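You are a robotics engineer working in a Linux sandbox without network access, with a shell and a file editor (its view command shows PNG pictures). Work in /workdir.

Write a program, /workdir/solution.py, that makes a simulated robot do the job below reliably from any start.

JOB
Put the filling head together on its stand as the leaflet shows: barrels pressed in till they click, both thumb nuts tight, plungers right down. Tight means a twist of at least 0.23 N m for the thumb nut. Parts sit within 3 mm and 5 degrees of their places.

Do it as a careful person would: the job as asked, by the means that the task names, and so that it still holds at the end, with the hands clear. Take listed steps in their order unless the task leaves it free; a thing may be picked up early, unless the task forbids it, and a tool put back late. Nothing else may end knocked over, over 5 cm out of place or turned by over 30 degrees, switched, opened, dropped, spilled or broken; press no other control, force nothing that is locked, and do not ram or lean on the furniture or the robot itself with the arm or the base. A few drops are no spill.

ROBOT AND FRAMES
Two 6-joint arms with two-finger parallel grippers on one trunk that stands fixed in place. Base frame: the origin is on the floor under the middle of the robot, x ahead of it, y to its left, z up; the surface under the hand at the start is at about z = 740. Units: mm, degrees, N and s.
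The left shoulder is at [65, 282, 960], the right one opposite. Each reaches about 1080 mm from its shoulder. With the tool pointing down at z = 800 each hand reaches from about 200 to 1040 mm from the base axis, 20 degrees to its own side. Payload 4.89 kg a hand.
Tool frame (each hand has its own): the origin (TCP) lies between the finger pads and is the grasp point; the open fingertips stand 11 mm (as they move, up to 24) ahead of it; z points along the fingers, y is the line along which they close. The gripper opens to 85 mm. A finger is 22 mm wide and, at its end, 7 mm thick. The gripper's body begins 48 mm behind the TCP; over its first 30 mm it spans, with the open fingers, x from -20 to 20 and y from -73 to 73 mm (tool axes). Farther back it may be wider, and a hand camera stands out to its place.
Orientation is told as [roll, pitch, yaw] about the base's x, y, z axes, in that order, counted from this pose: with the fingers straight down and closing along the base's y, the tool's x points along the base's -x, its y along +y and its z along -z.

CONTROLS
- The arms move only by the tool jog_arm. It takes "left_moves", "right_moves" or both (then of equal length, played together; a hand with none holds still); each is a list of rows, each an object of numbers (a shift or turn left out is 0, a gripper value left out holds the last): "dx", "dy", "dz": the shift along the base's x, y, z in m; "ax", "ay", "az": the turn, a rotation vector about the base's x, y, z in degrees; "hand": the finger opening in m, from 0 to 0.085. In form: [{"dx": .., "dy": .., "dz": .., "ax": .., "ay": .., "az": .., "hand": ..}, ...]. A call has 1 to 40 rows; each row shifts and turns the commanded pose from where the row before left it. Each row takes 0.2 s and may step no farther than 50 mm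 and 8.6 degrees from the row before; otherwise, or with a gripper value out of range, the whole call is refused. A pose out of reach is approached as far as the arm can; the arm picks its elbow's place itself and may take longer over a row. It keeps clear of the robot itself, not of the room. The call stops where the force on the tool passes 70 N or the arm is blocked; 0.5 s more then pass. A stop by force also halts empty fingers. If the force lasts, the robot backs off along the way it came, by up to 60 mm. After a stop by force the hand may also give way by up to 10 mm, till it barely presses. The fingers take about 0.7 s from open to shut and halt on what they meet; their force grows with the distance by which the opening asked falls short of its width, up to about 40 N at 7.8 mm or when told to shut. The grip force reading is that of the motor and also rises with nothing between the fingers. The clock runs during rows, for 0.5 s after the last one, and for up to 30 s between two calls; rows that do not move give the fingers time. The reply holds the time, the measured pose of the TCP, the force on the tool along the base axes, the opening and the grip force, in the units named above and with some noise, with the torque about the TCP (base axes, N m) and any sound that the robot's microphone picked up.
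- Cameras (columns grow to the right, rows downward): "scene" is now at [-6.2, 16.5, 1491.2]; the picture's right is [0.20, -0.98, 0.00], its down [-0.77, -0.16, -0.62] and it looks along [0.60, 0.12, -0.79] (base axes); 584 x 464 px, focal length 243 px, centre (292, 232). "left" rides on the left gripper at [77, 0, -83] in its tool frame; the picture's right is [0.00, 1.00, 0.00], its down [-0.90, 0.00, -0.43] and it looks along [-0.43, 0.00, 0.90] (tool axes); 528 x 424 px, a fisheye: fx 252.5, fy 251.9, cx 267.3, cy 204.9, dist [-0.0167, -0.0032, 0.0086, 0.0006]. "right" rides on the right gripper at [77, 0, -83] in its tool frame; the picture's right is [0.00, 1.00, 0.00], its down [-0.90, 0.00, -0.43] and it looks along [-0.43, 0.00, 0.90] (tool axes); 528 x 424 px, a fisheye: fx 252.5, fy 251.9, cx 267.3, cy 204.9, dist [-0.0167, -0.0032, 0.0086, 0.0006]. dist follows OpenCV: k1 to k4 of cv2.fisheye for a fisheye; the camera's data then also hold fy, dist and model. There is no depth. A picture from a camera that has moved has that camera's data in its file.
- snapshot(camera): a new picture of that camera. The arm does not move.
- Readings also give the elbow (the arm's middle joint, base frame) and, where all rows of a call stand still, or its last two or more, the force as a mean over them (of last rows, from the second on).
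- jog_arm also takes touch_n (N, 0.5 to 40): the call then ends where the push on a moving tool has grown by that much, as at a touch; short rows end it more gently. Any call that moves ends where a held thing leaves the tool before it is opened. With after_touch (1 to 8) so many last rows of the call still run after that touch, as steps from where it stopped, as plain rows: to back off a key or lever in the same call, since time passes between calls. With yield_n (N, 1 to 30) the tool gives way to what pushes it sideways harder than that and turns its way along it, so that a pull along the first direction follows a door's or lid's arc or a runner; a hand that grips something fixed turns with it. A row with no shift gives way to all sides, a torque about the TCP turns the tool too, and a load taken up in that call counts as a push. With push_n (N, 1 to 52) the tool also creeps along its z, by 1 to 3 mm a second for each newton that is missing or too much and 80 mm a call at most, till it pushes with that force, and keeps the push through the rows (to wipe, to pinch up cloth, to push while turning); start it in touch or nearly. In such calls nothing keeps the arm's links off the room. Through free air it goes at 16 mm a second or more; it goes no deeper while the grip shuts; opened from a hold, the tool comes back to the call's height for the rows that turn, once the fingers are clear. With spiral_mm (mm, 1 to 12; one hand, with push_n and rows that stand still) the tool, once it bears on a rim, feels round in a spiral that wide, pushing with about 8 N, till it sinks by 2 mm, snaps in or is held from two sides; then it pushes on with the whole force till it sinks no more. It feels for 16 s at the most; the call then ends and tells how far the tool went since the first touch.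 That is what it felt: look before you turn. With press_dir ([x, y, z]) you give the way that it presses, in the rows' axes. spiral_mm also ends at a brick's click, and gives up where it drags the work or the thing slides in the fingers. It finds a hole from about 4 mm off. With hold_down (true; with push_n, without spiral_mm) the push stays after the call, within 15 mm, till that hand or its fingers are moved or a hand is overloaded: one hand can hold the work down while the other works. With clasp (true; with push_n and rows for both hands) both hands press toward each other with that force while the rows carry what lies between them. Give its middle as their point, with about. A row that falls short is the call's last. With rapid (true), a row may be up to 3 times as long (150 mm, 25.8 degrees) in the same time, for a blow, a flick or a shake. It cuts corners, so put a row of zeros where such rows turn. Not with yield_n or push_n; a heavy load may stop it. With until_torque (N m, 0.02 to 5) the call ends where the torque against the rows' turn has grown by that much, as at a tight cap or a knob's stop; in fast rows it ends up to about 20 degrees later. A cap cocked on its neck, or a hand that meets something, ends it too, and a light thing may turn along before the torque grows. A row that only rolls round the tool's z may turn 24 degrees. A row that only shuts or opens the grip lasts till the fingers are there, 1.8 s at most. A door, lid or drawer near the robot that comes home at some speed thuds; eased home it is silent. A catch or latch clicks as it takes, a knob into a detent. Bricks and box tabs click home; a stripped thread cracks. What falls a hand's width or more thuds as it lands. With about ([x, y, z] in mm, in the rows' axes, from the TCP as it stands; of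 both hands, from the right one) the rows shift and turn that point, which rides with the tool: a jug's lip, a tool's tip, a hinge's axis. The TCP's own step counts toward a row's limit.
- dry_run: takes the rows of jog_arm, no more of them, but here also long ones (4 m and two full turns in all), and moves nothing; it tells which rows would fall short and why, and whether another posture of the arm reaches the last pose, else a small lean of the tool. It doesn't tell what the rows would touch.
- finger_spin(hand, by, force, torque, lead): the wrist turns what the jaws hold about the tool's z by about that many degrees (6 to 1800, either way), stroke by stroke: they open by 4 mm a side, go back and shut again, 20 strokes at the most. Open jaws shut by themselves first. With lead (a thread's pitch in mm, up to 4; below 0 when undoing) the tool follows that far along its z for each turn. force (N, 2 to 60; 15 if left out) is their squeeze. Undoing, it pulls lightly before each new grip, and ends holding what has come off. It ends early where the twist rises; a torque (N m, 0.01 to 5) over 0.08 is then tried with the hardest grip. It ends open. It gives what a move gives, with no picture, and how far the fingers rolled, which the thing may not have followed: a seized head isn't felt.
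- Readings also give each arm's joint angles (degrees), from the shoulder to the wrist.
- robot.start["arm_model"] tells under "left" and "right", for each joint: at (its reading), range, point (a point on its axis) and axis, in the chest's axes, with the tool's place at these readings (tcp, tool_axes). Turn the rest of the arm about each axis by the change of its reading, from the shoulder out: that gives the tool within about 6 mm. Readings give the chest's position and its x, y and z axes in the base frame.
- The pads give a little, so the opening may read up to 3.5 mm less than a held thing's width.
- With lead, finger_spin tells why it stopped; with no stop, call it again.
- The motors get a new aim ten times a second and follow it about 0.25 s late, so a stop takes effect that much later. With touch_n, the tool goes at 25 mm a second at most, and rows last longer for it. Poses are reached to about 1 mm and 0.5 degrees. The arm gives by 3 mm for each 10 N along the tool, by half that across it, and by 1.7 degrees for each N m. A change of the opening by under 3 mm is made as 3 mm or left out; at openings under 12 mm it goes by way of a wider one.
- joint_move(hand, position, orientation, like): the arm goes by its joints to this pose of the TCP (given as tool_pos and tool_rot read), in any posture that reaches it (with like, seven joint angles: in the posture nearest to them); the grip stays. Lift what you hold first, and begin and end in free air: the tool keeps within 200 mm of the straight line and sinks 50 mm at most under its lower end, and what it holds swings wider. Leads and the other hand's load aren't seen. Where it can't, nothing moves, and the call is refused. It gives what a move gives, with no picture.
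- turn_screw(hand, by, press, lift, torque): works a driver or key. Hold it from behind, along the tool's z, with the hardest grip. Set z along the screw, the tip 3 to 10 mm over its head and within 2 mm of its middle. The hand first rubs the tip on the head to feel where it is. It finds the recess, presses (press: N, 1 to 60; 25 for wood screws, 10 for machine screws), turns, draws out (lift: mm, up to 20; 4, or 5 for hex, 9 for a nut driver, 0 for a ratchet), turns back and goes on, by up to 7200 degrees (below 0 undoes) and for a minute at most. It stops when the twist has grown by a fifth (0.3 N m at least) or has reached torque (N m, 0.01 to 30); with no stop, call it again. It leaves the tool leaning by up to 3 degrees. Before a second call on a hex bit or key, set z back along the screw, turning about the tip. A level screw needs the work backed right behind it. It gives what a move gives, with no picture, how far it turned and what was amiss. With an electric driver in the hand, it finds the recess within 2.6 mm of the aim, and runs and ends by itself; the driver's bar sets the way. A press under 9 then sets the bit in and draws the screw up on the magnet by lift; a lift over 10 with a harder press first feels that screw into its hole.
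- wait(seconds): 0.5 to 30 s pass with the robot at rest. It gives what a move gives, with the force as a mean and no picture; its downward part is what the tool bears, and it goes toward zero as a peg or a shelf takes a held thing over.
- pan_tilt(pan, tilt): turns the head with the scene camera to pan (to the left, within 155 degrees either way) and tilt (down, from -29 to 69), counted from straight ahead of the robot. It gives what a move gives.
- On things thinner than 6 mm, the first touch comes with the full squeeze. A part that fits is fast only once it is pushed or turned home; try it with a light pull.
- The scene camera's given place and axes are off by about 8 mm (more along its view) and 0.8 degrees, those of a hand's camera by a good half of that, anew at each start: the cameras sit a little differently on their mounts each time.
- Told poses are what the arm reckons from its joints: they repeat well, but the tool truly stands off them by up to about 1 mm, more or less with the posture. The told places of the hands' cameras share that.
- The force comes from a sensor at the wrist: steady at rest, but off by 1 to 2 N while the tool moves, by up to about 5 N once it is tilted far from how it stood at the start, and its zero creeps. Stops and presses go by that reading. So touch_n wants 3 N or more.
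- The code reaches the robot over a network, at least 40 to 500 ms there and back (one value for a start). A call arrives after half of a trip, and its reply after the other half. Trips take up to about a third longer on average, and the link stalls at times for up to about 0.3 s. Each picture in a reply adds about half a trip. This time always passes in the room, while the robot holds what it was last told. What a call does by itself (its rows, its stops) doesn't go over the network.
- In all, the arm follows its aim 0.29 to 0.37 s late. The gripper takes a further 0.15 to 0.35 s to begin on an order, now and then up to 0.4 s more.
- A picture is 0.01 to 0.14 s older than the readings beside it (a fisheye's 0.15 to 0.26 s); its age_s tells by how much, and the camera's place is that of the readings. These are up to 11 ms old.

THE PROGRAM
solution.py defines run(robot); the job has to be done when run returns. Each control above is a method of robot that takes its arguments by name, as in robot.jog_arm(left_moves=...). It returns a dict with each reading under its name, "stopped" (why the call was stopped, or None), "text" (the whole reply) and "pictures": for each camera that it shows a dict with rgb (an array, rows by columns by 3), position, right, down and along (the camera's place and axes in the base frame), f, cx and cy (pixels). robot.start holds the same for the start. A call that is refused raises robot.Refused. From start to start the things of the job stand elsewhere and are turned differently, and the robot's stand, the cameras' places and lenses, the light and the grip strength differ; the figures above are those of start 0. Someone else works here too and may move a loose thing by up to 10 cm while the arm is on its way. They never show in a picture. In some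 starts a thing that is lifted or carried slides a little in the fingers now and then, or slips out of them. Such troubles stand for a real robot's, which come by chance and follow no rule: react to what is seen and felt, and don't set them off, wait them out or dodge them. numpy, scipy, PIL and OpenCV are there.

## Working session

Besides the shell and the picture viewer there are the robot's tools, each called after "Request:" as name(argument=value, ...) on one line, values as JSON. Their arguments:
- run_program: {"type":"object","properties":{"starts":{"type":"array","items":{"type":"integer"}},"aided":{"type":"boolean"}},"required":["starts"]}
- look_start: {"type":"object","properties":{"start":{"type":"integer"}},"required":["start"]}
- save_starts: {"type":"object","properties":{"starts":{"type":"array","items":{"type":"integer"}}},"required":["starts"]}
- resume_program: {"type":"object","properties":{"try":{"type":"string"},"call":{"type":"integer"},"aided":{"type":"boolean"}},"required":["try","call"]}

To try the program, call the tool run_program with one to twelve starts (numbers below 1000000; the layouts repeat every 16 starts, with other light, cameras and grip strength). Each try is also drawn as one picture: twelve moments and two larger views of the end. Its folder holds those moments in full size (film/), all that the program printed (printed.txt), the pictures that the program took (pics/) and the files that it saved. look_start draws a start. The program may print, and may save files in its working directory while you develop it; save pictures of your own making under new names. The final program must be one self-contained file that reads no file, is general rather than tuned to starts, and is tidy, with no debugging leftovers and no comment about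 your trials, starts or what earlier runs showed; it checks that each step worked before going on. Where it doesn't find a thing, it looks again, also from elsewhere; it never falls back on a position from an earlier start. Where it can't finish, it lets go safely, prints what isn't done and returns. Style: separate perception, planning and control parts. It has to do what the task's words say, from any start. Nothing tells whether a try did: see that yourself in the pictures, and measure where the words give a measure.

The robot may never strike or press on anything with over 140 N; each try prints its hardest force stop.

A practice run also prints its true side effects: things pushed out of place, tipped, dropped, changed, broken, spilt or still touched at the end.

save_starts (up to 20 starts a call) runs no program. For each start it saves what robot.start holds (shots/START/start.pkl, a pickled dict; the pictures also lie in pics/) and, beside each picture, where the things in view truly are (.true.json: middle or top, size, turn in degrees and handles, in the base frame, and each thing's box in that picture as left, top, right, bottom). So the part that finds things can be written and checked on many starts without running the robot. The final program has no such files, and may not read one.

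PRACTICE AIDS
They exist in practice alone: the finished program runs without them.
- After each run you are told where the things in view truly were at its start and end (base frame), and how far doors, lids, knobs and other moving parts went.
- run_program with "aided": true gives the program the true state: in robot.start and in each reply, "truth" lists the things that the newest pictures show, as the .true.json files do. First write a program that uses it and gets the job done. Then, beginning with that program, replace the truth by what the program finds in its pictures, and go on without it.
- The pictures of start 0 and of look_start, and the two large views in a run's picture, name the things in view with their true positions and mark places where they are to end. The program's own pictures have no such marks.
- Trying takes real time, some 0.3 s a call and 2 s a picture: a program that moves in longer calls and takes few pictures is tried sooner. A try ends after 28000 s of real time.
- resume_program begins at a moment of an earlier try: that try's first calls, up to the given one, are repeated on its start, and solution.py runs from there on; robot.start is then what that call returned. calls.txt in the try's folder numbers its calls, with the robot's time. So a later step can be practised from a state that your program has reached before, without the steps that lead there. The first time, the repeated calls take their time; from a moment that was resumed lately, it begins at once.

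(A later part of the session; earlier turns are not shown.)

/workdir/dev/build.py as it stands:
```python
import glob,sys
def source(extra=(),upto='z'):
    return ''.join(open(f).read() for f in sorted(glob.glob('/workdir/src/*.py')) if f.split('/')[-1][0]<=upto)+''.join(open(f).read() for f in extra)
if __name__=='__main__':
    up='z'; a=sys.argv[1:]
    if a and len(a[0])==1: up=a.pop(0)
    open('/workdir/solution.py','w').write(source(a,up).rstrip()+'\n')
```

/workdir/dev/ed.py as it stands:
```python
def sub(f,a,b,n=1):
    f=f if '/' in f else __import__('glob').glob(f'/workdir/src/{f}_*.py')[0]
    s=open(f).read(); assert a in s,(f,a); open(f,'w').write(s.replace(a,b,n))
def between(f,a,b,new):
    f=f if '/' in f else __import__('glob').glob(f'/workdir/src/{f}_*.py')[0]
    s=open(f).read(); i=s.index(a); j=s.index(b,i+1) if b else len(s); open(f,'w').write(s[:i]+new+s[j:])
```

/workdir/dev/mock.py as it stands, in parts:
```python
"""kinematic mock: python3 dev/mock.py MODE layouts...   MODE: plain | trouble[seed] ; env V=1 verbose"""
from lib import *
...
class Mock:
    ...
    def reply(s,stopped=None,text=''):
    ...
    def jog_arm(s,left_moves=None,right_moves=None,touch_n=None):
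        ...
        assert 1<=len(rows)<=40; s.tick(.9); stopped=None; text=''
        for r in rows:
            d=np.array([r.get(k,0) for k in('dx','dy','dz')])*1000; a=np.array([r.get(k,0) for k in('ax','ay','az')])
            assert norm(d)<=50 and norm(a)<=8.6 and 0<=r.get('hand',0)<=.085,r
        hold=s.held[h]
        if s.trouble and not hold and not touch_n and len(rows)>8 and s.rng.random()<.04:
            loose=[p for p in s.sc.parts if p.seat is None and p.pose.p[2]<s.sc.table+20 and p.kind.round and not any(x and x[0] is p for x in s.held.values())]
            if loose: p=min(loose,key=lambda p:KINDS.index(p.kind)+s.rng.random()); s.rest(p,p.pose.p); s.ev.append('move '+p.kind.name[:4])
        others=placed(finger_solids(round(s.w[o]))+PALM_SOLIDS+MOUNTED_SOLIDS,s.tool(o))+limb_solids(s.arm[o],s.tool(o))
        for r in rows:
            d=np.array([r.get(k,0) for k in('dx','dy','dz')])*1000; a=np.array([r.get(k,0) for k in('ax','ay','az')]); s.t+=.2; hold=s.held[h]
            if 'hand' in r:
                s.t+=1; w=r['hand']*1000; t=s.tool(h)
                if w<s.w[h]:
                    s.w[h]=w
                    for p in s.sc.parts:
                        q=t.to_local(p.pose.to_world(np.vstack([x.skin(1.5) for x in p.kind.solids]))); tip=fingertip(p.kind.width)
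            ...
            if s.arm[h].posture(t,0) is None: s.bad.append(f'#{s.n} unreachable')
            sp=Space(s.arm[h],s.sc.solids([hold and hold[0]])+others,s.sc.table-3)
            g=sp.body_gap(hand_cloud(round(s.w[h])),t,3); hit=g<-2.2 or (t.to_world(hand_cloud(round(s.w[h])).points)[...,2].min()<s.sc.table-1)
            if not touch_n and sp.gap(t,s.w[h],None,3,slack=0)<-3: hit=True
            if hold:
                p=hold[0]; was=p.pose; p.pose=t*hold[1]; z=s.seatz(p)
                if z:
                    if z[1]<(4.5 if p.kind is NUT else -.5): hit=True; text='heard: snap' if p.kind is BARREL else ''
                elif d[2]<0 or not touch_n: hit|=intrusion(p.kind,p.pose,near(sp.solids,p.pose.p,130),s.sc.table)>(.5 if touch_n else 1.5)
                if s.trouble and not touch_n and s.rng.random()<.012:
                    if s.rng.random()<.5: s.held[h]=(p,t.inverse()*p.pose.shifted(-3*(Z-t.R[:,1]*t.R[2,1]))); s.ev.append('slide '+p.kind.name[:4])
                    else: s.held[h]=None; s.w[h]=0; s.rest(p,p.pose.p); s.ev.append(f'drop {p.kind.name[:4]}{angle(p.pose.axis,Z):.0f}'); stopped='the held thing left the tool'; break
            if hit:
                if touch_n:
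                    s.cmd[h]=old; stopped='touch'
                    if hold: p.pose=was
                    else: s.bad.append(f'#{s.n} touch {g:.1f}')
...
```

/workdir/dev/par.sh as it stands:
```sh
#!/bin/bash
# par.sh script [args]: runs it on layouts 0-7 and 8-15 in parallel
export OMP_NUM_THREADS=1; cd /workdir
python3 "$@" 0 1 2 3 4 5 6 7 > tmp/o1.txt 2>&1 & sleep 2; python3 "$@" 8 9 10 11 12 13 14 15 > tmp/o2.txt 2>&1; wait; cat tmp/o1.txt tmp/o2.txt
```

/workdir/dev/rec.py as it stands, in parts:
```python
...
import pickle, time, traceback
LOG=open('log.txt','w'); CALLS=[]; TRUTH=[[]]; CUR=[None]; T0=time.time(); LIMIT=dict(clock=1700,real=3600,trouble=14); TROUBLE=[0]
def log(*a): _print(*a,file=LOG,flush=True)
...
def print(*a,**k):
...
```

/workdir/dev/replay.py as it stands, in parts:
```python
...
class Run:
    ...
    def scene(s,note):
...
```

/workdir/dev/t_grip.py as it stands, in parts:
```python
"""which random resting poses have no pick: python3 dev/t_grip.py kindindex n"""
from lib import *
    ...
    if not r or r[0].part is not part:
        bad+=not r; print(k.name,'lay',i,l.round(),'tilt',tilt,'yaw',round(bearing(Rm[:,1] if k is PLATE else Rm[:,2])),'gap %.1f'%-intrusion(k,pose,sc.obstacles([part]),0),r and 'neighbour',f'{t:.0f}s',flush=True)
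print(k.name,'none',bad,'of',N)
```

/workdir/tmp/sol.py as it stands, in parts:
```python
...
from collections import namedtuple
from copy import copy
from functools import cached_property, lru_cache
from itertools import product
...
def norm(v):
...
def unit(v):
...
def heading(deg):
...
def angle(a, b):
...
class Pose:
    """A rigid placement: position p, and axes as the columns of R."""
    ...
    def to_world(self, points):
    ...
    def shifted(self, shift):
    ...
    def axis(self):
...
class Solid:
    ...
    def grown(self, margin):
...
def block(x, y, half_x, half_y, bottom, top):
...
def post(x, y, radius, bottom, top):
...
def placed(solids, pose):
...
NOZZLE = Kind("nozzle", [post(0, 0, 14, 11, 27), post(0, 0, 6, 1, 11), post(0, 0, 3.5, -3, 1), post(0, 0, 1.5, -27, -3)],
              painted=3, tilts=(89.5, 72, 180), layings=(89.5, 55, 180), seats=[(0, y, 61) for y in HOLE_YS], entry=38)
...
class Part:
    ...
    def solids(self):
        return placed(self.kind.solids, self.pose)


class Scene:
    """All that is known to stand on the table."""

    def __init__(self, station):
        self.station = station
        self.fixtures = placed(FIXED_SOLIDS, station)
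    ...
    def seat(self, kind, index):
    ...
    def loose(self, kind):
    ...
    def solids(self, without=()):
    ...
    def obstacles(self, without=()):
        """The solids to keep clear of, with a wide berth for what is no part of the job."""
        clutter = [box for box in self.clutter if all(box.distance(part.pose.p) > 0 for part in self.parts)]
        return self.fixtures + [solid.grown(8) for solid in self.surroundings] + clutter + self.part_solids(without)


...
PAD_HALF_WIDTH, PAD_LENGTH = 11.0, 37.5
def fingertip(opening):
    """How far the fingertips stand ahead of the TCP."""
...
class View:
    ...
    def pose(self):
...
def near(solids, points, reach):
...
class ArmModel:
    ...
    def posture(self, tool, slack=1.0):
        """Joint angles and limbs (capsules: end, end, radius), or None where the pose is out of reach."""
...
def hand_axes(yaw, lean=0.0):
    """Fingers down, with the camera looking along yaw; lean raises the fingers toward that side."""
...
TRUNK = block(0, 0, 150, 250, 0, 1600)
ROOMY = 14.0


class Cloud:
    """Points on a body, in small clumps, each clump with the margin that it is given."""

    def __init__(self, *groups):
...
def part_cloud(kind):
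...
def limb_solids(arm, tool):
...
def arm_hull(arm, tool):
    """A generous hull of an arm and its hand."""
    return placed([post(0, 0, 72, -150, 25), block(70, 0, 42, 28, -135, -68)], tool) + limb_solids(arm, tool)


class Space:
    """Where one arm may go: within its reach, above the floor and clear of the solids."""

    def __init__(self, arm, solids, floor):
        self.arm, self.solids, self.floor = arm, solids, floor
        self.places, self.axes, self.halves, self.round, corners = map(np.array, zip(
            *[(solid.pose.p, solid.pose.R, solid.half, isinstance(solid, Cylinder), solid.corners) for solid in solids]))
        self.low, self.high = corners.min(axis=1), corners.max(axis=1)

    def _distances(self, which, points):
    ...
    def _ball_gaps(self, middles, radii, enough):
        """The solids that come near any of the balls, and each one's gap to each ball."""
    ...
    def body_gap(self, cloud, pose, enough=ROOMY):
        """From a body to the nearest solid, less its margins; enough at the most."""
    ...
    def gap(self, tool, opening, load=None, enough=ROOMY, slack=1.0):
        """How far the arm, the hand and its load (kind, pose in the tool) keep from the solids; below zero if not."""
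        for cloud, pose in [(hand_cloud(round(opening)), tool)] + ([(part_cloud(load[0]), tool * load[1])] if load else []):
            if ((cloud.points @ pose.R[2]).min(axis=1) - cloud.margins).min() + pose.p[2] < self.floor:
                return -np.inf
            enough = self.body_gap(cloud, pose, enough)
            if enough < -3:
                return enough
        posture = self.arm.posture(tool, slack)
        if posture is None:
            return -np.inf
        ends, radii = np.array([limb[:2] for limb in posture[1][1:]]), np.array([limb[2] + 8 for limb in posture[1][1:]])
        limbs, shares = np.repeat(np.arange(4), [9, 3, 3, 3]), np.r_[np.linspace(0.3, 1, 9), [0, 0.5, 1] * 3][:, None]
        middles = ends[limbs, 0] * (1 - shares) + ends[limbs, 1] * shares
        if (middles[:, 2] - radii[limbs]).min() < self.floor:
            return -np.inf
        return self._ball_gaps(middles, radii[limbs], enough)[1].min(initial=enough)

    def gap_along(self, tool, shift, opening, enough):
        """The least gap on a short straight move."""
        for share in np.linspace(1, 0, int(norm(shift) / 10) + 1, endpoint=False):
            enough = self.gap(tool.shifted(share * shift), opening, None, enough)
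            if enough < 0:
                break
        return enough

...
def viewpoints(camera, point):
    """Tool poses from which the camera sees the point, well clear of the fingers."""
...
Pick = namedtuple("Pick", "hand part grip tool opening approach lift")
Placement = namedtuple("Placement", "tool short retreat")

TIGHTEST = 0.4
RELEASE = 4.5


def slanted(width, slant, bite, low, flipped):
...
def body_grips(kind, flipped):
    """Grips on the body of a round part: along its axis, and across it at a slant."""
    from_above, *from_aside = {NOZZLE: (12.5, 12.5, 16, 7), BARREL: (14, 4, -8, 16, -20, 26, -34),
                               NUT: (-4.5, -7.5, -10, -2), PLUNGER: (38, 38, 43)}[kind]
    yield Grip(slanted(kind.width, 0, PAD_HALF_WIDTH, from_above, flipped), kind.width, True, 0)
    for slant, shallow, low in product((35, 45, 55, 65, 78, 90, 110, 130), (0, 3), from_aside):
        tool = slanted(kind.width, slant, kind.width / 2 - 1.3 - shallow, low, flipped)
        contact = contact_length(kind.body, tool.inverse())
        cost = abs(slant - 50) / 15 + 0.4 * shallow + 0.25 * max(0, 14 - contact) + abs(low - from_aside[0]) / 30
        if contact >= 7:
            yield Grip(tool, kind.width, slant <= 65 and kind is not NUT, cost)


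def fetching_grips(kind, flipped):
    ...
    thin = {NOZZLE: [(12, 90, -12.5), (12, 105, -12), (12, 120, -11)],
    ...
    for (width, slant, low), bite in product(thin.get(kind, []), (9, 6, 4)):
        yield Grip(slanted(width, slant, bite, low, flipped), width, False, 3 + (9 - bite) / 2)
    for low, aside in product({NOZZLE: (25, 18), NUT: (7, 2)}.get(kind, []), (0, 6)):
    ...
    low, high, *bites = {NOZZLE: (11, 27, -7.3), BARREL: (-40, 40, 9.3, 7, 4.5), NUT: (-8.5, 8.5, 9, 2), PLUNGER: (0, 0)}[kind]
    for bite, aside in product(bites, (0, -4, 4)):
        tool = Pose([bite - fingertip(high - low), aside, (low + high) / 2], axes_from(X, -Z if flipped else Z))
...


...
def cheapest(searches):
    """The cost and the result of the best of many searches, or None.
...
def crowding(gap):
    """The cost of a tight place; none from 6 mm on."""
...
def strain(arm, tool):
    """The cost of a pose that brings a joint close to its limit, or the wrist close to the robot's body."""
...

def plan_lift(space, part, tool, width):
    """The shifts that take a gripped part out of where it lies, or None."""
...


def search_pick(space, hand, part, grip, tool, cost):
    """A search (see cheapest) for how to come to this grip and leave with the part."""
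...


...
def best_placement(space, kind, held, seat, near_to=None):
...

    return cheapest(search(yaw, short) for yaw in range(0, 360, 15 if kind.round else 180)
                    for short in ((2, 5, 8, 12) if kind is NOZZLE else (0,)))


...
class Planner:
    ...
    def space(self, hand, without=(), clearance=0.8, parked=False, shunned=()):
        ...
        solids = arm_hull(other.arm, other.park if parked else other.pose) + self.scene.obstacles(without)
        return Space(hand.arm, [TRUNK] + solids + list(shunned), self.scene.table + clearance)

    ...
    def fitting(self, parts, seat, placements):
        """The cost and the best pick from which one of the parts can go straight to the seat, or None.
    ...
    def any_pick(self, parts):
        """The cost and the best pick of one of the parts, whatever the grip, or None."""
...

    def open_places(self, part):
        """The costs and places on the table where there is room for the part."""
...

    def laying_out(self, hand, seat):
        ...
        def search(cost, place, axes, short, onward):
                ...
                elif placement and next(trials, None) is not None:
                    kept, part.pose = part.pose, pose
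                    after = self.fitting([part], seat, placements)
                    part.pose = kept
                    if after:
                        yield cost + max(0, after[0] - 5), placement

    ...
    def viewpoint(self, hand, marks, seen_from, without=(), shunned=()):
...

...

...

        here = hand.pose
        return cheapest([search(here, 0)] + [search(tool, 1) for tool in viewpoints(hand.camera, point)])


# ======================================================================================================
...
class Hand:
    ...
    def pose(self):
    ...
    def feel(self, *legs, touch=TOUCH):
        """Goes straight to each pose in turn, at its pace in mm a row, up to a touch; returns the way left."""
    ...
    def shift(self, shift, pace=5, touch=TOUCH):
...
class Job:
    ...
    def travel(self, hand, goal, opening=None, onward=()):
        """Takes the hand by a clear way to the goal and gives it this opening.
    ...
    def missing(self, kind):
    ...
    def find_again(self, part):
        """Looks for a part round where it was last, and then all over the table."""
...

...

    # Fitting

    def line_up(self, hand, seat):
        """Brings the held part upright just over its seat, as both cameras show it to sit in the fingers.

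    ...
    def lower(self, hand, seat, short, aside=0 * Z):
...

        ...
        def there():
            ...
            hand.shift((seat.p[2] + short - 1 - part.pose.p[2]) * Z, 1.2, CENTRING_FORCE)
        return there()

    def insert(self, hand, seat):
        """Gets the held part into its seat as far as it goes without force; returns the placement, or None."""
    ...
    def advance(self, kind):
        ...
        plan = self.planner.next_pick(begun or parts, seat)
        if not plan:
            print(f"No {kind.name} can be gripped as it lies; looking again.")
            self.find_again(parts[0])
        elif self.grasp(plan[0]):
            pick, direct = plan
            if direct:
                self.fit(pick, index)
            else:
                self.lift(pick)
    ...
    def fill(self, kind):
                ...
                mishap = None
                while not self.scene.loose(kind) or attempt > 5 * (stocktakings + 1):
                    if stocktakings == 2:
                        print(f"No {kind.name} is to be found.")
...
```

```bash
cd /workdir && cat > tmp/e5.py <<'E'
from ed import *
# upper arm against the other arm
sub('l','''        self.arm, self.solids, self.floor = arm, solids, floor
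''','''        self.arm, self.floor, solids = arm, floor, [TRUNK] + solids
''')
sub('l','''clear of the solids."""''','''clear of the trunk and the solids."""''')
between('l','''        ends, radii = np.array([limb[:2]''','''    def gap_along''','''        starts, ends, radii = (np.array(column)[BALL_LIMBS] for column in zip(*posture[1]))
        middles, radii = starts + BALL_SHARES[:, None] * (ends - starts), radii + 8
        if (middles[:, 2] - radii).min() < self.floor:
            return -np.inf
        which, gaps = self._ball_gaps(middles, radii, enough)
        return gaps[(which > 0)[:, None] | (BALL_LIMBS > 0)].min(initial=enough)

''')
sub('l','''ROOMY = 14.0
''','''ROOMY = 14.0

# The balls that stand for an arm: the limb of each, and how far along it. The upper arm may meet the trunk's box.
BALL_LIMBS = np.repeat(np.arange(5), [9, 9, 3, 3, 3])
BALL_SHARES = np.r_[np.linspace(0, 1, 9), np.linspace(0.3, 1, 9), [0, 0.5, 1] * 3]
''')
sub('l','''    return placed([post(0, 0, 72, -150, 25), block(70, 0, 42, 28, -135, -68)], tool) + limb_solids(arm, tool)
''','''    hand = placed([post(0, 0, 72, -150, 25), block(70, 0, 42, 28, -135, -68)], tool)
    return hand + [limb.grown(8) for limb in limb_solids(arm, tool)]
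''')
sub('m','''Space(hand.arm, [TRUNK] + solids + list(shunned)''','''Space(hand.arm, solids + list(shunned)''')
sub('b','''solid.grown(8) for solid in self.surroundings''','''solid.grown(5) for solid in self.surroundings''')
# grips
sub('m','''(35, 45, 55, 65, 78, 90, 110, 130)''','''(35, 45, 55, 65, 78, 90, 110, 125, 140)''')
sub('m','''cost = abs(slant - 50) / 15 + 0.4''','''cost = min(abs(slant - 50) / 15, 3) + 0.4''')
sub('m','''width, False, 3 + (9 - bite) / 2)''','''width, False, 4.5 + (9 - bite) / 2)''')
sub('m','''product(bites, (0, -4, 4))''','''product(bites, (0, -4, 4, -8, 8))''')
# drag
sub('m','''Placement = namedtuple("Placement", "tool short retreat")
''','''Placement = namedtuple("Placement", "tool short retreat")
Drag = namedtuple("Drag", "hand part tool shift")
''')
sub('m','''RELEASE = 4.5
''','''RELEASE = 4.5
NOZZLE_GUIDED = 12
''')
sub('m','''(2, 5, 8, 12) if kind''','''(2, 5, 8, NOZZLE_GUIDED) if kind''')
between('m','''def plan_lift(''','''def search_pick(''','''def slips_through(space, part, shifts):
    """Whether the part can be at each of these shifts from where it lies."""
    cloud = part_cloud(part.kind)
    least = space.body_gap(cloud, part.pose, 0.5) - 0.8
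    return all(space.body_gap(cloud, part.pose.shifted(shift), 1) > least for shift in shifts)


def plan_lift(space, part, tool, width):
    """The shifts that take a gripped part out of where it lies, or None."""
    if abs(part.pose.axis[2]) > 0.9:
        return [45 * Z]
    for aside in [0 * Z] + [reach * heading(yaw) + 2 * Z for reach in (8, 16, 28) for yaw in range(0, 360, 45)]:
        stops = [share * aside for share in (0.5, 1)] + [aside + rise * Z for rise in range(4, 41, 6)]
        if slips_through(space, part, stops) and all(space.gap(tool.shifted(stop), width, None, 1) > 0 for stop in stops):
            return [aside, 40 * Z] if norm(aside) else [40 * Z]
    return None


def search_drag(space, hand, part, shift, yaw, lean):
    """A search (see cheapest) for how to set the shut fingertips on top of a part and to draw it along."""
    cost = abs(lean) / 10
    yield cost, None
    skin = part.pose.to_world(part.kind.skin)
    top = skin[skin[:, 2] > skin[:, 2].max() - 1]
    top = top[norm(top - top.mean(axis=0)).argmin()] - 4 * unit(shift)
    axes = hand_axes(yaw, lean)
    tool = Pose(top - axes @ [np.sign(lean) * PAD_HALF_WIDTH, 0, fingertip(0)], axes)
    gap = 6
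    for start, way in ((tool.shifted(-2 * Z), shift), (tool.shifted(-3 * Z), 40 * Z), (tool.shifted(shift), 40 * Z)):
        gap = space.gap_along(start, way, 0, gap)
        if gap < TIGHTEST:
            return
    yield cost + crowding(gap) + strain(space.arm, tool), Drag(hand, part, tool, shift)


''')
sub('m','''                    kept, part.pose = part.pose, pose
                    after = self.fitting([part], seat, placements)
                    part.pose = kept
''','''                    with part.supposed_at(pose):
                        after = self.fitting([part], seat, placements)
''')
sub('m','''    def open_places(self, part):''','''    def drag(self, parts):
        """The cost and the best way to drag one of the parts toward where it can be gripped, or None."""
        def search(part, shift):
            cost, spaces = norm(shift) / 5, [self.space(hand, [part], parked=True) for hand in self.hands]
            yield cost, None
            if slips_through(spaces[0], part, np.outer(np.linspace(0.1, 1, 10), shift)):
                best = cheapest(search_drag(space, hand, part, min(1, 30 / norm(shift)) * shift, yaw, lean)
                                for space, hand in zip(spaces, self.hands)
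                                for yaw in range(0, 360, 15) for lean in (0, -15, 15, -30, 30, -45, -60))
                with part.supposed_at(part.pose.shifted(shift)):
                    after = best and self.any_pick([part])
                if after:
                    yield cost + best[0] + after[0] / 2, best[1]

        return cheapest(search(part, reach * heading(yaw))
                        for part in parts for reach in (15, 30, 60) for yaw in range(0, 360, 30))

    def open_places(self, part):''')
sub('b','''        return placed(self.kind.solids, self.pose)
''','''        return placed(self.kind.solids, self.pose)

    @contextmanager
    def supposed_at(self, pose):
        kept, self.pose = self.pose, pose
        yield
        self.pose = kept
''')
sub('a','''from copy import copy
''','''from contextlib import contextmanager
from copy import copy
''')
sub('o','''    # Fitting

''','''    def drag(self, plan):
        """Draws a part out of a tight place under the shut fingertips."""
        hand, tool = plan.hand, plan.tool
        self.travel(hand, tool.shifted(35 * Z), 0, [tool, tool.shifted(plan.shift)])
        if 1 < hand.feel((tool.shifted(8 * Z), 4), (tool.shifted(-5 * Z), 1.2), touch=4) < 10:
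            hand.feel((hand.pose.shifted(-2 * Z), 1), (hand.pose.shifted(plan.shift - 2 * Z), 2.5), touch=18)
        hand.shift(40 * Z, touch=15)
        self.find_again(plan.part)

    # Fitting

''')
sub('o','''        if not plan:
            print(f"No {kind.name} can be gripped as it lies; looking again.")
            self.find_again(parts[0])
''','''        if not plan:
            print(f"No {kind.name} can be gripped as it lies.")
            way = self.planner.drag(parts)
            if way:
                self.drag(way[1])
            else:
                self.find_again(parts[0])
''')
sub('o','''        return there()

''','''        return there() or kind is NOZZLE and part.pose.p[2] - seat.p[2] < NOZZLE_GUIDED

''')
sub('o','''                while not self.scene.loose(kind) or attempt > 5 * (stocktakings + 1):
''','''                while (not self.scene.loose(kind) or self.missing(kind) and not stocktakings
                       or attempt > 5 * (stocktakings + 1)):
''')
sub('dev/mock.py','near(sp.solids,','near(s.sc.solids([p])+others,')
sub('dev/t_grip.py','''        bad+=not r;''','''        if not r:
            t=time.process_time(); d=P.drag([part]); t=time.process_time()-t; r=d and f'drag {d[1].shift.round()} lean{angle(d[1].tool.axis,-Z):.0f} c{d[0]:.0f}'
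        else: r='neighbour'
        bad+=not r;''')
sub('dev/t_grip.py',"r and 'neighbour',f","r,f")
E
PYTHONPATH=dev python3 tmp/e5.py; export OMP_NUM_THREADS=1; (for k in 0 3; do timeout 270 python3 dev/t_grip.py $k 120; done > tmp/g1.txt 2>&1 & for k in 1 4; do timeout 270 python3 dev/t_grip.py $k 90; done > tmp/g2.txt 2>&1; wait); cat tmp/g1.txt tmp/g2.txt | cut -c1-200
```

```text
nozzle lay 6 [ 113. -143.   27.] tilt 180.0 yaw -45 gap 8.5 drag [-26. -15.   0.] lean0 c11 6s
nozzle lay 12 [  47. -212.   27.] tilt 180.0 yaw -146 gap 4.7 neighbour 1s
nozzle lay 6 [ 122. -251.   10.] tilt 72.0 yaw 86 gap 1.8 drag [-15.   0.   0.] lean30 c10 11s
nozzle lay 9 [ 104. -229.   14.] tilt 89.5 yaw 77 gap 4.2 None 5s
nozzle lay 6 [127.  35.  10.] tilt 72.0 yaw -107 gap 1.0 drag [-13.   7.   0.] lean15 c7 7s
nozzle none 1 of 120
thumb nut lay 4 [ -26. -161.    9.] tilt 180 yaw -64 gap 4.1 neighbour 1s
thumb nut lay 5 [57.  8. 14.] tilt 90 yaw 6 gap 3.2 drag [ 15. -26.   0.] lean30 c25 15s
thumb nut lay 9 [  44. -200.    9.] tilt 180 yaw -119 gap 2.5 neighbour 1s
thumb nut lay 7 [ -31. -128.   14.] tilt 90 yaw -173 gap 2.5 neighbour 0s
thumb nut lay 10 [67. 64. 14.] tilt 90 yaw -131 gap 6.1 drag [ 0. 15.  0.] lean45 c19 10s
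thumb nut lay 1 [  47. -212.   14.] tilt 90 yaw -146 gap 5.8 neighbour 1s
thumb nut lay 6 [ 121. -257.    8.] tilt 0 yaw 0 gap 1.8 drag [-15.   0.   0.] lean15 c6 3s
thumb nut lay 8 [97.  6.  8.] tilt 0 yaw 0 gap 10.7 drag [ -0. -30.   0.] lean15 c21 8s
thumb nut lay 9 [125. -43.  14.] tilt 90 yaw 157 gap 2.2 None 4s
thumb nut lay 11 [ 67. -21.  14.] tilt 90 yaw 142 gap 7.2 None 8s
thumb nut lay 3 [ -54. -125.    9.] tilt 180 yaw 63 gap 2.5 drag [ -8. -13.   0.] lean15 c13 13s
thumb nut lay 5 [-67.  93.   9.] tilt 180 yaw -104 gap 8.4 drag [-7. 13.  0.] lean15 c13 8s
thumb nut lay 8 [ 69. -35.   8.] tilt 0 yaw 0 gap 9.8 drag [ -0. -15.   0.] lean45 c13 10s
thumb nut lay 9 [ 70. -62.  14.] tilt 90 yaw -25 gap 7.2 None 3s
thumb nut lay 11 [102. 122.   8.] tilt 0 yaw 0 gap 0.9 drag [-15.   0.   0.] lean15 c6 7s
thumb nut lay 6 [ -27. -279.    9.] tilt 180 yaw -45 gap 4.9 neighbour 0s
thumb nut lay 0 [ 67. -18.   9.] tilt 180 yaw -49 gap 8.4 drag [15.  0.  0.] lean45 c16 15s
thumb nut lay 2 [100.  88.   9.] tilt 180 yaw 137 gap 6.7 None 5s
thumb nut lay 7 [  59. -103.    9.] tilt 180 yaw -50 gap 0.4 drag [15.  0.  0.] lean30 c15 12s
thumb nut lay 8 [  42. -181.    8.] tilt 0 yaw 0 gap 1.9 neighbour 1s
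thumb nut lay 9 [-28. 141.   9.] tilt 180 yaw -66 gap 6.0 drag [-7. 13.  0.] lean30 c16 13s
thumb nut lay 10 [ -29. -233.    9.] tilt 180 yaw -59 gap 7.1 neighbour 0s
thumb nut lay 11 [  44. -211.    8.] tilt 0 yaw 0 gap 3.3 neighbour 1s
thumb nut lay 14 [ 60. -15.   8.] tilt 0 yaw 0 gap 1.5 drag [13. -8.  0.] lean45 c10 10s
thumb nut lay 12 [ -42. -136.    8.] tilt 180 yaw -55 gap 9.6 neighbour 0s
thumb nut lay 14 [ -18. -290.   14.] tilt 90 yaw -130 gap 2.6 neighbour 0s
thumb nut lay 5 [62. 92.  9.] tilt 180 yaw -23 gap 3.4 drag [13.  7.  0.] lean15 c14 15s
thumb nut none 4 of 120
barrel lay 11 [104. -14.  11.] tilt 90 yaw -89 gap 8.0 drag [ -8. -13.   0.] lean0 c11 19s
barrel lay 2 [ 113. -143.   40.] tilt 0 yaw 0 gap 3.6 None 5s
barrel lay 9 [ 72. -29.  11.] tilt 90 yaw 89 gap 7.3 drag [ -8. -13.   0.] lean0 c9 14s
barrel lay 2 [112. -89.  11.] tilt 90 yaw 135 gap 0.6 None 5s
barrel lay 2 [  91. -107.   11.] tilt 90 yaw 93 gap 2.4 None 5s
barrel none 3 of 90
plunger lay 4 [  86. -192.    9.] tilt 88.3 yaw -170 gap 0.4 neighbour 0s
plunger lay 9 [  33. -267.    9.] tilt 88.3 yaw 71 gap 0.4 neighbour 0s
plunger none 0 of 90
```

```bash
cd /workdir && PYTHONPATH=dev python3 - <<'E'
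from ed import *
sub('dev/mock.py','''        others=placed(''','''        if touch_n==18:
            p=min(s.sc.parts,key=lambda p:norm(p.pose.to_world(p.kind.skin)-s.tool(h).to_world([0,0,24])).min()); d=np.sum([[r.get(k,0) for k in('dx','dy')]+[0] for r in rows],axis=0)*1000
            p.pose=p.pose.shifted(.6*d); s.cmd[h]=s.cmd[h].shifted(d+3*Z); s.ev.append('drag'); return s.reply()
        others=placed(''')
E
timeout 570 dev/par.sh dev/mock.py plain | cut -c1-330
```

```text
0: ok t940 calls235 snaps78 lay1 single0/12 slowest2 real33   
1: ok t996 calls253 snaps82 lay2 single0/12 slowest2 real32   
2: ok t1008 calls252 snaps82 lay2 single0/12 slowest3 real36   
3: ok t1016 calls259 snaps86 lay3 single0/12 slowest2 real34   
4: ok t974 calls249 snaps82 lay2 single0/12 slowest2 real32   
5: ok t986 calls256 snaps86 lay3 single0/12 slowest3 real39   
6: ok t925 calls236 snaps78 lay1 single0/12 slowest2 real30   
7: ok t917 calls227 snaps77 lay1 single1/12 slowest3 real34   
8: ok t911 calls232 snaps78 lay1 single0/12 slowest2 real29   
9: ok t957 calls238 snaps78 lay1 single0/12 slowest2 real36   
10: ok t872 calls220 snaps74 lay0 single0/12 slowest1 real22   
11: ok t927 calls234 snaps78 lay1 single0/12 slowest1 real25   
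12: ok t1017 calls260 snaps86 lay3 single0/12 slowest2 real50   1x Mishap: the right arm has no clear way.
13: ok t966 calls243 snaps80 lay2 single1/12 slowest3 real39   
14: ok t929 calls231 snaps77 lay1 single0/12 slowest2 real38   
15: ok t991 calls252 snaps82 lay2 single0/12 slowest2 real35   
```

```bash
cd /workdir && OMP_NUM_THREADS=1 V=2 python3 dev/mock.py plain 12 > tmp/m.txt; grep -n -B14 -A10 "no clear" tmp/m.txt | head -60 | cut -c1-200
```

```text
51-Nozzle 2 is set into the shelf.
52-=== nozzle left direct=False at[-116.  187.   14.] tilt90 slant90 w16 cost4.1 open32 lean0 0.2s
53-  #75 t217 l 25 None [-121.  205.   90.] 32.5139336845579 None
54-  #77 t221 l 17 5.0 [-121.  204.   46.] 32.5139336845579 None
55-  #78 t224 l 3 None [-121.  204.   46.] 16.033093052275646 None
56-  #79 t227 l 11 10 [-121.  204.   86.] 16.033093052275646 None
57-  #80 t231 l 5 None [-214.  216.   81.] 16.033093052275646 None
58-  #81 t235 l 22 4 [-214.  216.   46.] 16.033093052275646 touch
59-  #82 t237 l 3 None [-214.  216.   46.] 20.533093052275646 None
60-  #83 t241 l 12 10 [-214.  216.   91.] 20.533093052275646 None
61-  #85 t245 l 11 None [-128.  359.   59.] 20.533093052275646 None
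62-  #87 t250 l 18 None [-180.  156.  134.] 20.533093052275646 None
63-=== nozzle right direct=True at[-205.  200.   14.] tilt89 slant55 w28 cost0.3 open44 lean34 1.6s
64-  #89 t260 r 3 None [  84. -189.  172.] 44.0 None
65:Mishap: the right arm has no clear way.
66-=== nozzle left direct=True at[-205.  200.   14.] tilt89 slant65 w28 cost2.2 open44 lean24 1.3s
67-  #90 t272 l 11 None [-230.  244.   71.] 44.0 None
68-  #92 t276 l 16 5.0 [-220.  228.   31.] 44.0 None
69-  #93 t279 l 3 None [-220.  228.   31.] 28.062263884106827 None
70-  #94 t282 l 11 10 [-220.  228.   71.] 28.062263884106827 None
71-  #95 t289 l 29 None [-16.  46. 147.] 28.062263884106827 None
72-  #98 t296 l 27 5.0 [-16.  46.  98.] 28.062263884106827 None
73-  #99 t299 l 3 None [-16.  46.  98.] 32.56226388410683 None
74-  #100 t302 l 11 10 [-55.  56. 117.] 32.56226388410683 None
75-Nozzle 3 is set into the shelf.
```

```bash
cd /workdir && PYTHONPATH=dev python3 -c "
from ed import *
sub('m','max(0, across) / 300','max(0, across) / 200')"; timeout 575 dev/par.sh dev/mock.py trouble3 | cut -c1-420
```

```text
0: ok t1050 calls271 snaps90 lay2 single0/12 slowest2 real45 ['slide nozz', 'drop nozz180', 'move barr', 'slide guid', 'drop plun88']  
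1: ok t1047 calls267 snaps86 lay2 single0/12 slowest2 real35 ['move nozz', 'move nozz', 'slide nozz', 'drop plun88', 'move plun', 'slide plun']  
2: ok t1181 calls315 snaps102 lay3 single0/12 slowest3 real48 ['move nozz', 'drop barr0', 'slide thum', 'drop plun88', 'drop plun88', 'drop plun88']  
3: ok t1500 calls420 snaps140 lay7 single0/12 slowest2 real61 ['slide nozz', 'drop barr90', 'drop barr0', 'drop barr90', 'drop thum180', 'move thum', 'move thum', 'drop plun88', 'move plun']  
4: ok t1212 calls329 snaps106 lay4 single0/12 slowest4 real57 ['move nozz', 'slide nozz', 'slide nozz', 'drop nozz72', 'move nozz', 'drop plun88', 'drop plun88']  
5: ok t1236 calls335 snaps109 lay6 single0/12 slowest2 real66 ['move nozz', 'move nozz', 'slide nozz', 'drop nozz180', 'slide nozz', 'slide nozz', 'drop barr90', 'slide barr', 'move barr', 'drag', 'slide barr', 'slide barr', 'slide barr'] ['#196 touch -2.6'] 1x No barrel can be gripped as it lies.
6: ok t945 calls240 snaps82 lay1 single0/12 slowest2 real34 ['slide nozz', 'slide barr', 'move thum', 'slide plun']  
7: ok t1666 calls492 snaps172 lay7 single0/12 slowest3 real91 ['drop nozz180', 'move nozz', 'drop nozz90', 'move nozz', 'drop nozz90', 'move nozz', 'slide nozz', 'move nozz', 'move barr', 'slide barr', 'drop thum90', 'move thum', 'move thum', 'drop plun88', 'drop plun88', 'drop plun88', 'move plun']  1x Mishap: the right arm has no clear way.
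8: ok t1121 calls302 snaps98 lay3 single0/12 slowest2 real50 ['move nozz', 'drop nozz180', 'slide nozz', 'slide nozz', 'slide nozz', 'drop barr0', 'move barr', 'drop plun88', 'slide plun'] ['#171 HIT -4.0'] 
9: ok t1133 calls296 snaps98 lay3 single0/12 slowest2 real46 ['move barr', 'slide barr', 'move thum', 'slide plun', 'drop plun88']  
10: ok t871 calls220 snaps74 lay0 single0/12 slowest1 real22 ['slide barr', 'slide thum', 'slide plun', 'slide plun']  
11: ok t1356 calls386 snaps132 lay5 single0/12 slowest2 real44 ['move nozz', 'slide nozz', 'slide nozz', 'drop barr90', 'move thum', 'drop thum90', 'drop thum180', 'move thum', 'drop thum0', 'slide plun']  
12: ok t1083 calls279 snaps90 lay4 single0/12 slowest2 real45 ['move nozz', 'move nozz', 'move nozz', 'slide nozz', 'slide barr', 'slide thum']  
13: ok t1657 calls486 snaps171 lay11 single0/12 slowest2 real70 ['drop nozz90', 'move nozz', 'drop nozz72', 'move barr', 'move thum', 'move thum', 'move thum', 'drop thum90', 'move thum', 'move thum', 'move thum'] ['#111 HIT -7.0', '#111 HIT -7.0'] 
14: ok t1087 calls282 snaps93 lay2 single0/12 slowest2 real47 ['move nozz', 'drop barr0', 'slide barr', 'drop thum0', 'drop plun88']  
15: ok t1013 calls260 snaps86 lay2 single0/12 slowest3 real38 ['move nozz', 'slide nozz', 'drop nozz72', 'slide plun']  
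```

```bash
cd /workdir && export OMP_NUM_THREADS=1; (V=2 python3 dev/mock.py trouble3 8 > tmp/m.txt & V=2 python3 dev/mock.py trouble3 13 > tmp/m2.txt; wait); grep -B12 -A8 "#171 " tmp/m.txt | head -24| cut -c1-150; echo; grep -B10 -A8 "#111 " tmp/m2.txt | head -20 | cut -c1-150
```

```text
  #155 t453 r 18 None [-245. -445.  380.] 32.52389172543158 None
  #156 t458 l 19 None [ -0. -42. 182.] 21.952395842856095 None
  #158 t463 r 17 None [  84. -192.  192.] 32.52389172543158 None
  #160 t467 l 16 5.0 [  1. -42. 156.] 21.952395842856095 None
  #161 t469 l 20 22.0 [  1. -42. 156.] 21.952395842856095 touch
  #162 t471 l 3 None [  1. -42. 156.] 26.452395842856095 None
  #163 t474 l 12 10 [  1. -42. 201.] 26.452395842856095 None
Barrel 2 is pressed in till it clicked.
=== barrel left direct=False at[-53. 204.  11.] tilt90 slant90 w80 cost5.4 open85 lean10 1.1s
  #166 t482 l 17 None [-36. 205.  62.] 85.0 None
The barrel isn't where it was; looking for it.
  #169 t487 l 10 None [ 94. 286.  58.] 85.0 None
  #171 t492 l 15 None [-52. 373.  58.] 85.0 None
=== barrel left direct=True at[-30. 332.  40.] tilt0 slant0 w22 cost0.0 open38 lean0 0.5s
  #173 t501 l 33 None [-31. 332. 123.] 38.0 None
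  #175 t506 l 17 5.0 [-31. 332.  78.] 38.0 None
  #176 t509 l 3 None [-31. 332.  78.] 21.9984116895464 None
  #177 t512 l 12 10 [-31. 332. 123.] 21.9984116895464 None
  #178 t517 l 22 None [ -0.  42. 182.] 21.9984116895464 None
  #180 t520 r 5 None [  88. -113.  146.] 32.52389172543158 None
  #182 t525 l 16 5.0 [ -0.  42. 156.] 21.9984116895464 None
--
  #289 t1081 l 19 None [-243.  515.  380.] 26.4984116895464 None
  #290 t1087 r 30 None [-16.  47. 294.] 22.015932160335716 None

  #99 t290 l 3 None [-14. 408.  34.] 27.99960098743786 None
  #100 t293 l 11 10 [-14. 408.  74.] 27.99960098743786 None
  #101 t301 l 34 None [ -6.  31. 151.] 27.99960098743786 None
  #104 t309 l 27 5.0 [ -6.  31. 102.] 27.99960098743786 None
  #105 t312 l 3 None [ -6.  31. 102.] 32.49960098743786 None
  #106 t315 l 12 10 [ -6.  31. 147.] 32.49960098743786 None
  #108 t325 r 31 None [  85. -105.  118.] 32.55586010710887 None
Nozzle 3 is set into the shelf.
=== barrel left direct=True at[ 70. 330.  11.] tilt90 slant55 w22 cost0.3 open38 lean35 0.3s
  #110 t335 l 40 None [ 20. 302. 256.] 32.49960098743786 None
  #111 t340 l 17 None [ 25. 357.  65.] 38.0 None
The barrel isn't where it was; looking for it.
  #113 t343 l 6 None [-75. 414.  59.] 38.0 None
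  #115 t347 l 9 None [ 88. 320. 149.] 38.0 None
  #117 t356 l 40 None [103. 387. 134.] 38.0 None
  #118 t358 l 1 None [103. 387. 134.] 38.0 None
=== barrel left direct=True at[ 40. 332.  40.] tilt0 slant0 w22 cost0.0 open38 lean0 0.7s
  #120 t366 l 33 None [ 40. 332. 124.] 38.0 None
  #122 t371 l 17 5.0 [ 40. 332.  79.] 38.0 None
--
```

```bash
cd /workdir && PYTHONPATH=dev python3 - <<'E'
from ed import *
sub('m','''        return cheapest([search(here, 0)] + [search(tool, 1) for tool in viewpoints(hand.camera, point)])
''','''        return cheapest([search(here, 0)] + [search(tool, 1) for tool in viewpoints(hand.camera, point)
                                             if tool.p[2] > self.scene.table + 70])
''')
sub('dev/rec.py','clock=1700,real=3600,trouble=14','clock=2200,real=5000,trouble=25')
E
timeout 400 dev/par.sh dev/t_parts.py all; OMP_NUM_THREADS=1 python3 dev/mock.py plain 12 | cut -c1-200; python3 dev/build.py dev/rec.py
```

```text
0: gu0.2/1(6s) pl0.8/1(2s) no0.6/1(7s) ba0.7/1(3s) th0.5/0(3s)
1: gu0.3/1(6s) pl0.6/0(2s) no0.5/1(11s) ba2.4/1(4s) th0.8/0(4s)
2: gu1.0/1(5s) pl1.6/1(2s) no0.6/1(7s) ba1.0/1(3s) th1.3/0(3s)
3: gu0.7/2(6s) pl1.4/1(23s) no0.4/0(11s) ba1.1/1(7s) th1.6/0(3s)
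4: gu0.4/178(5s) pl0.6/0(2s) no1.0/1(7s) ba1.3/2(7s) th0.6/0(4s)
5: gu0.6/1(5s) pl0.8/0(2s) no0.7/1(8s) ba1.7/0(3s) th1.0/0(3s)
6: gu0.2/1(5s) pl0.6/0(2s) no0.8/1(9s) ba0.6/0(3s) th0.7/0(3s)
7: gu0.5/1(5s) pl0.4/0(2s) no0.6/1(8s) ba1.0/0(2s) th0.7/0(3s)
8: gu0.9/1(8s) pl0.8/1(2s) no1.0/1(8s) ba1.6/0(3s) th1.1/0(3s)
9: gu0.8/1(10s) pl1.1/1(2s) no0.9/1(10s) ba1.7/3(3s) th1.1/0(3s)
10: gu0.5/2(5s) pl0.3/0(1s) no1.0/1(9s) ba0.5/0(2s) th0.5/0(3s)
11: gu0.5/1(8s) pl0.5/0(2s) no1.0/1(7s) ba1.1/0(3s) th0.8/0(3s)
12: gu1.1/1(5s) pl0.6/0(2s) no1.0/1(7s) ba1.6/0(3s) th0.6/0(3s)
13: gu0.7/1(6s) pl0.5/0(1s) no1.1/1(7s) ba1.0/1(3s) th0.9/0(3s)
14: gu0.3/1(6s) pl0.7/0(2s) no0.9/1(8s) ba0.7/0(3s) th0.8/0(3s)
15: gu0.5/2(6s) pl0.5/0(2s) no0.8/0(8s) ba0.7/0(2s) th0.9/0(3s)
12: ok t1017 calls257 snaps85 lay3 single1/12 slowest2 real39   
```

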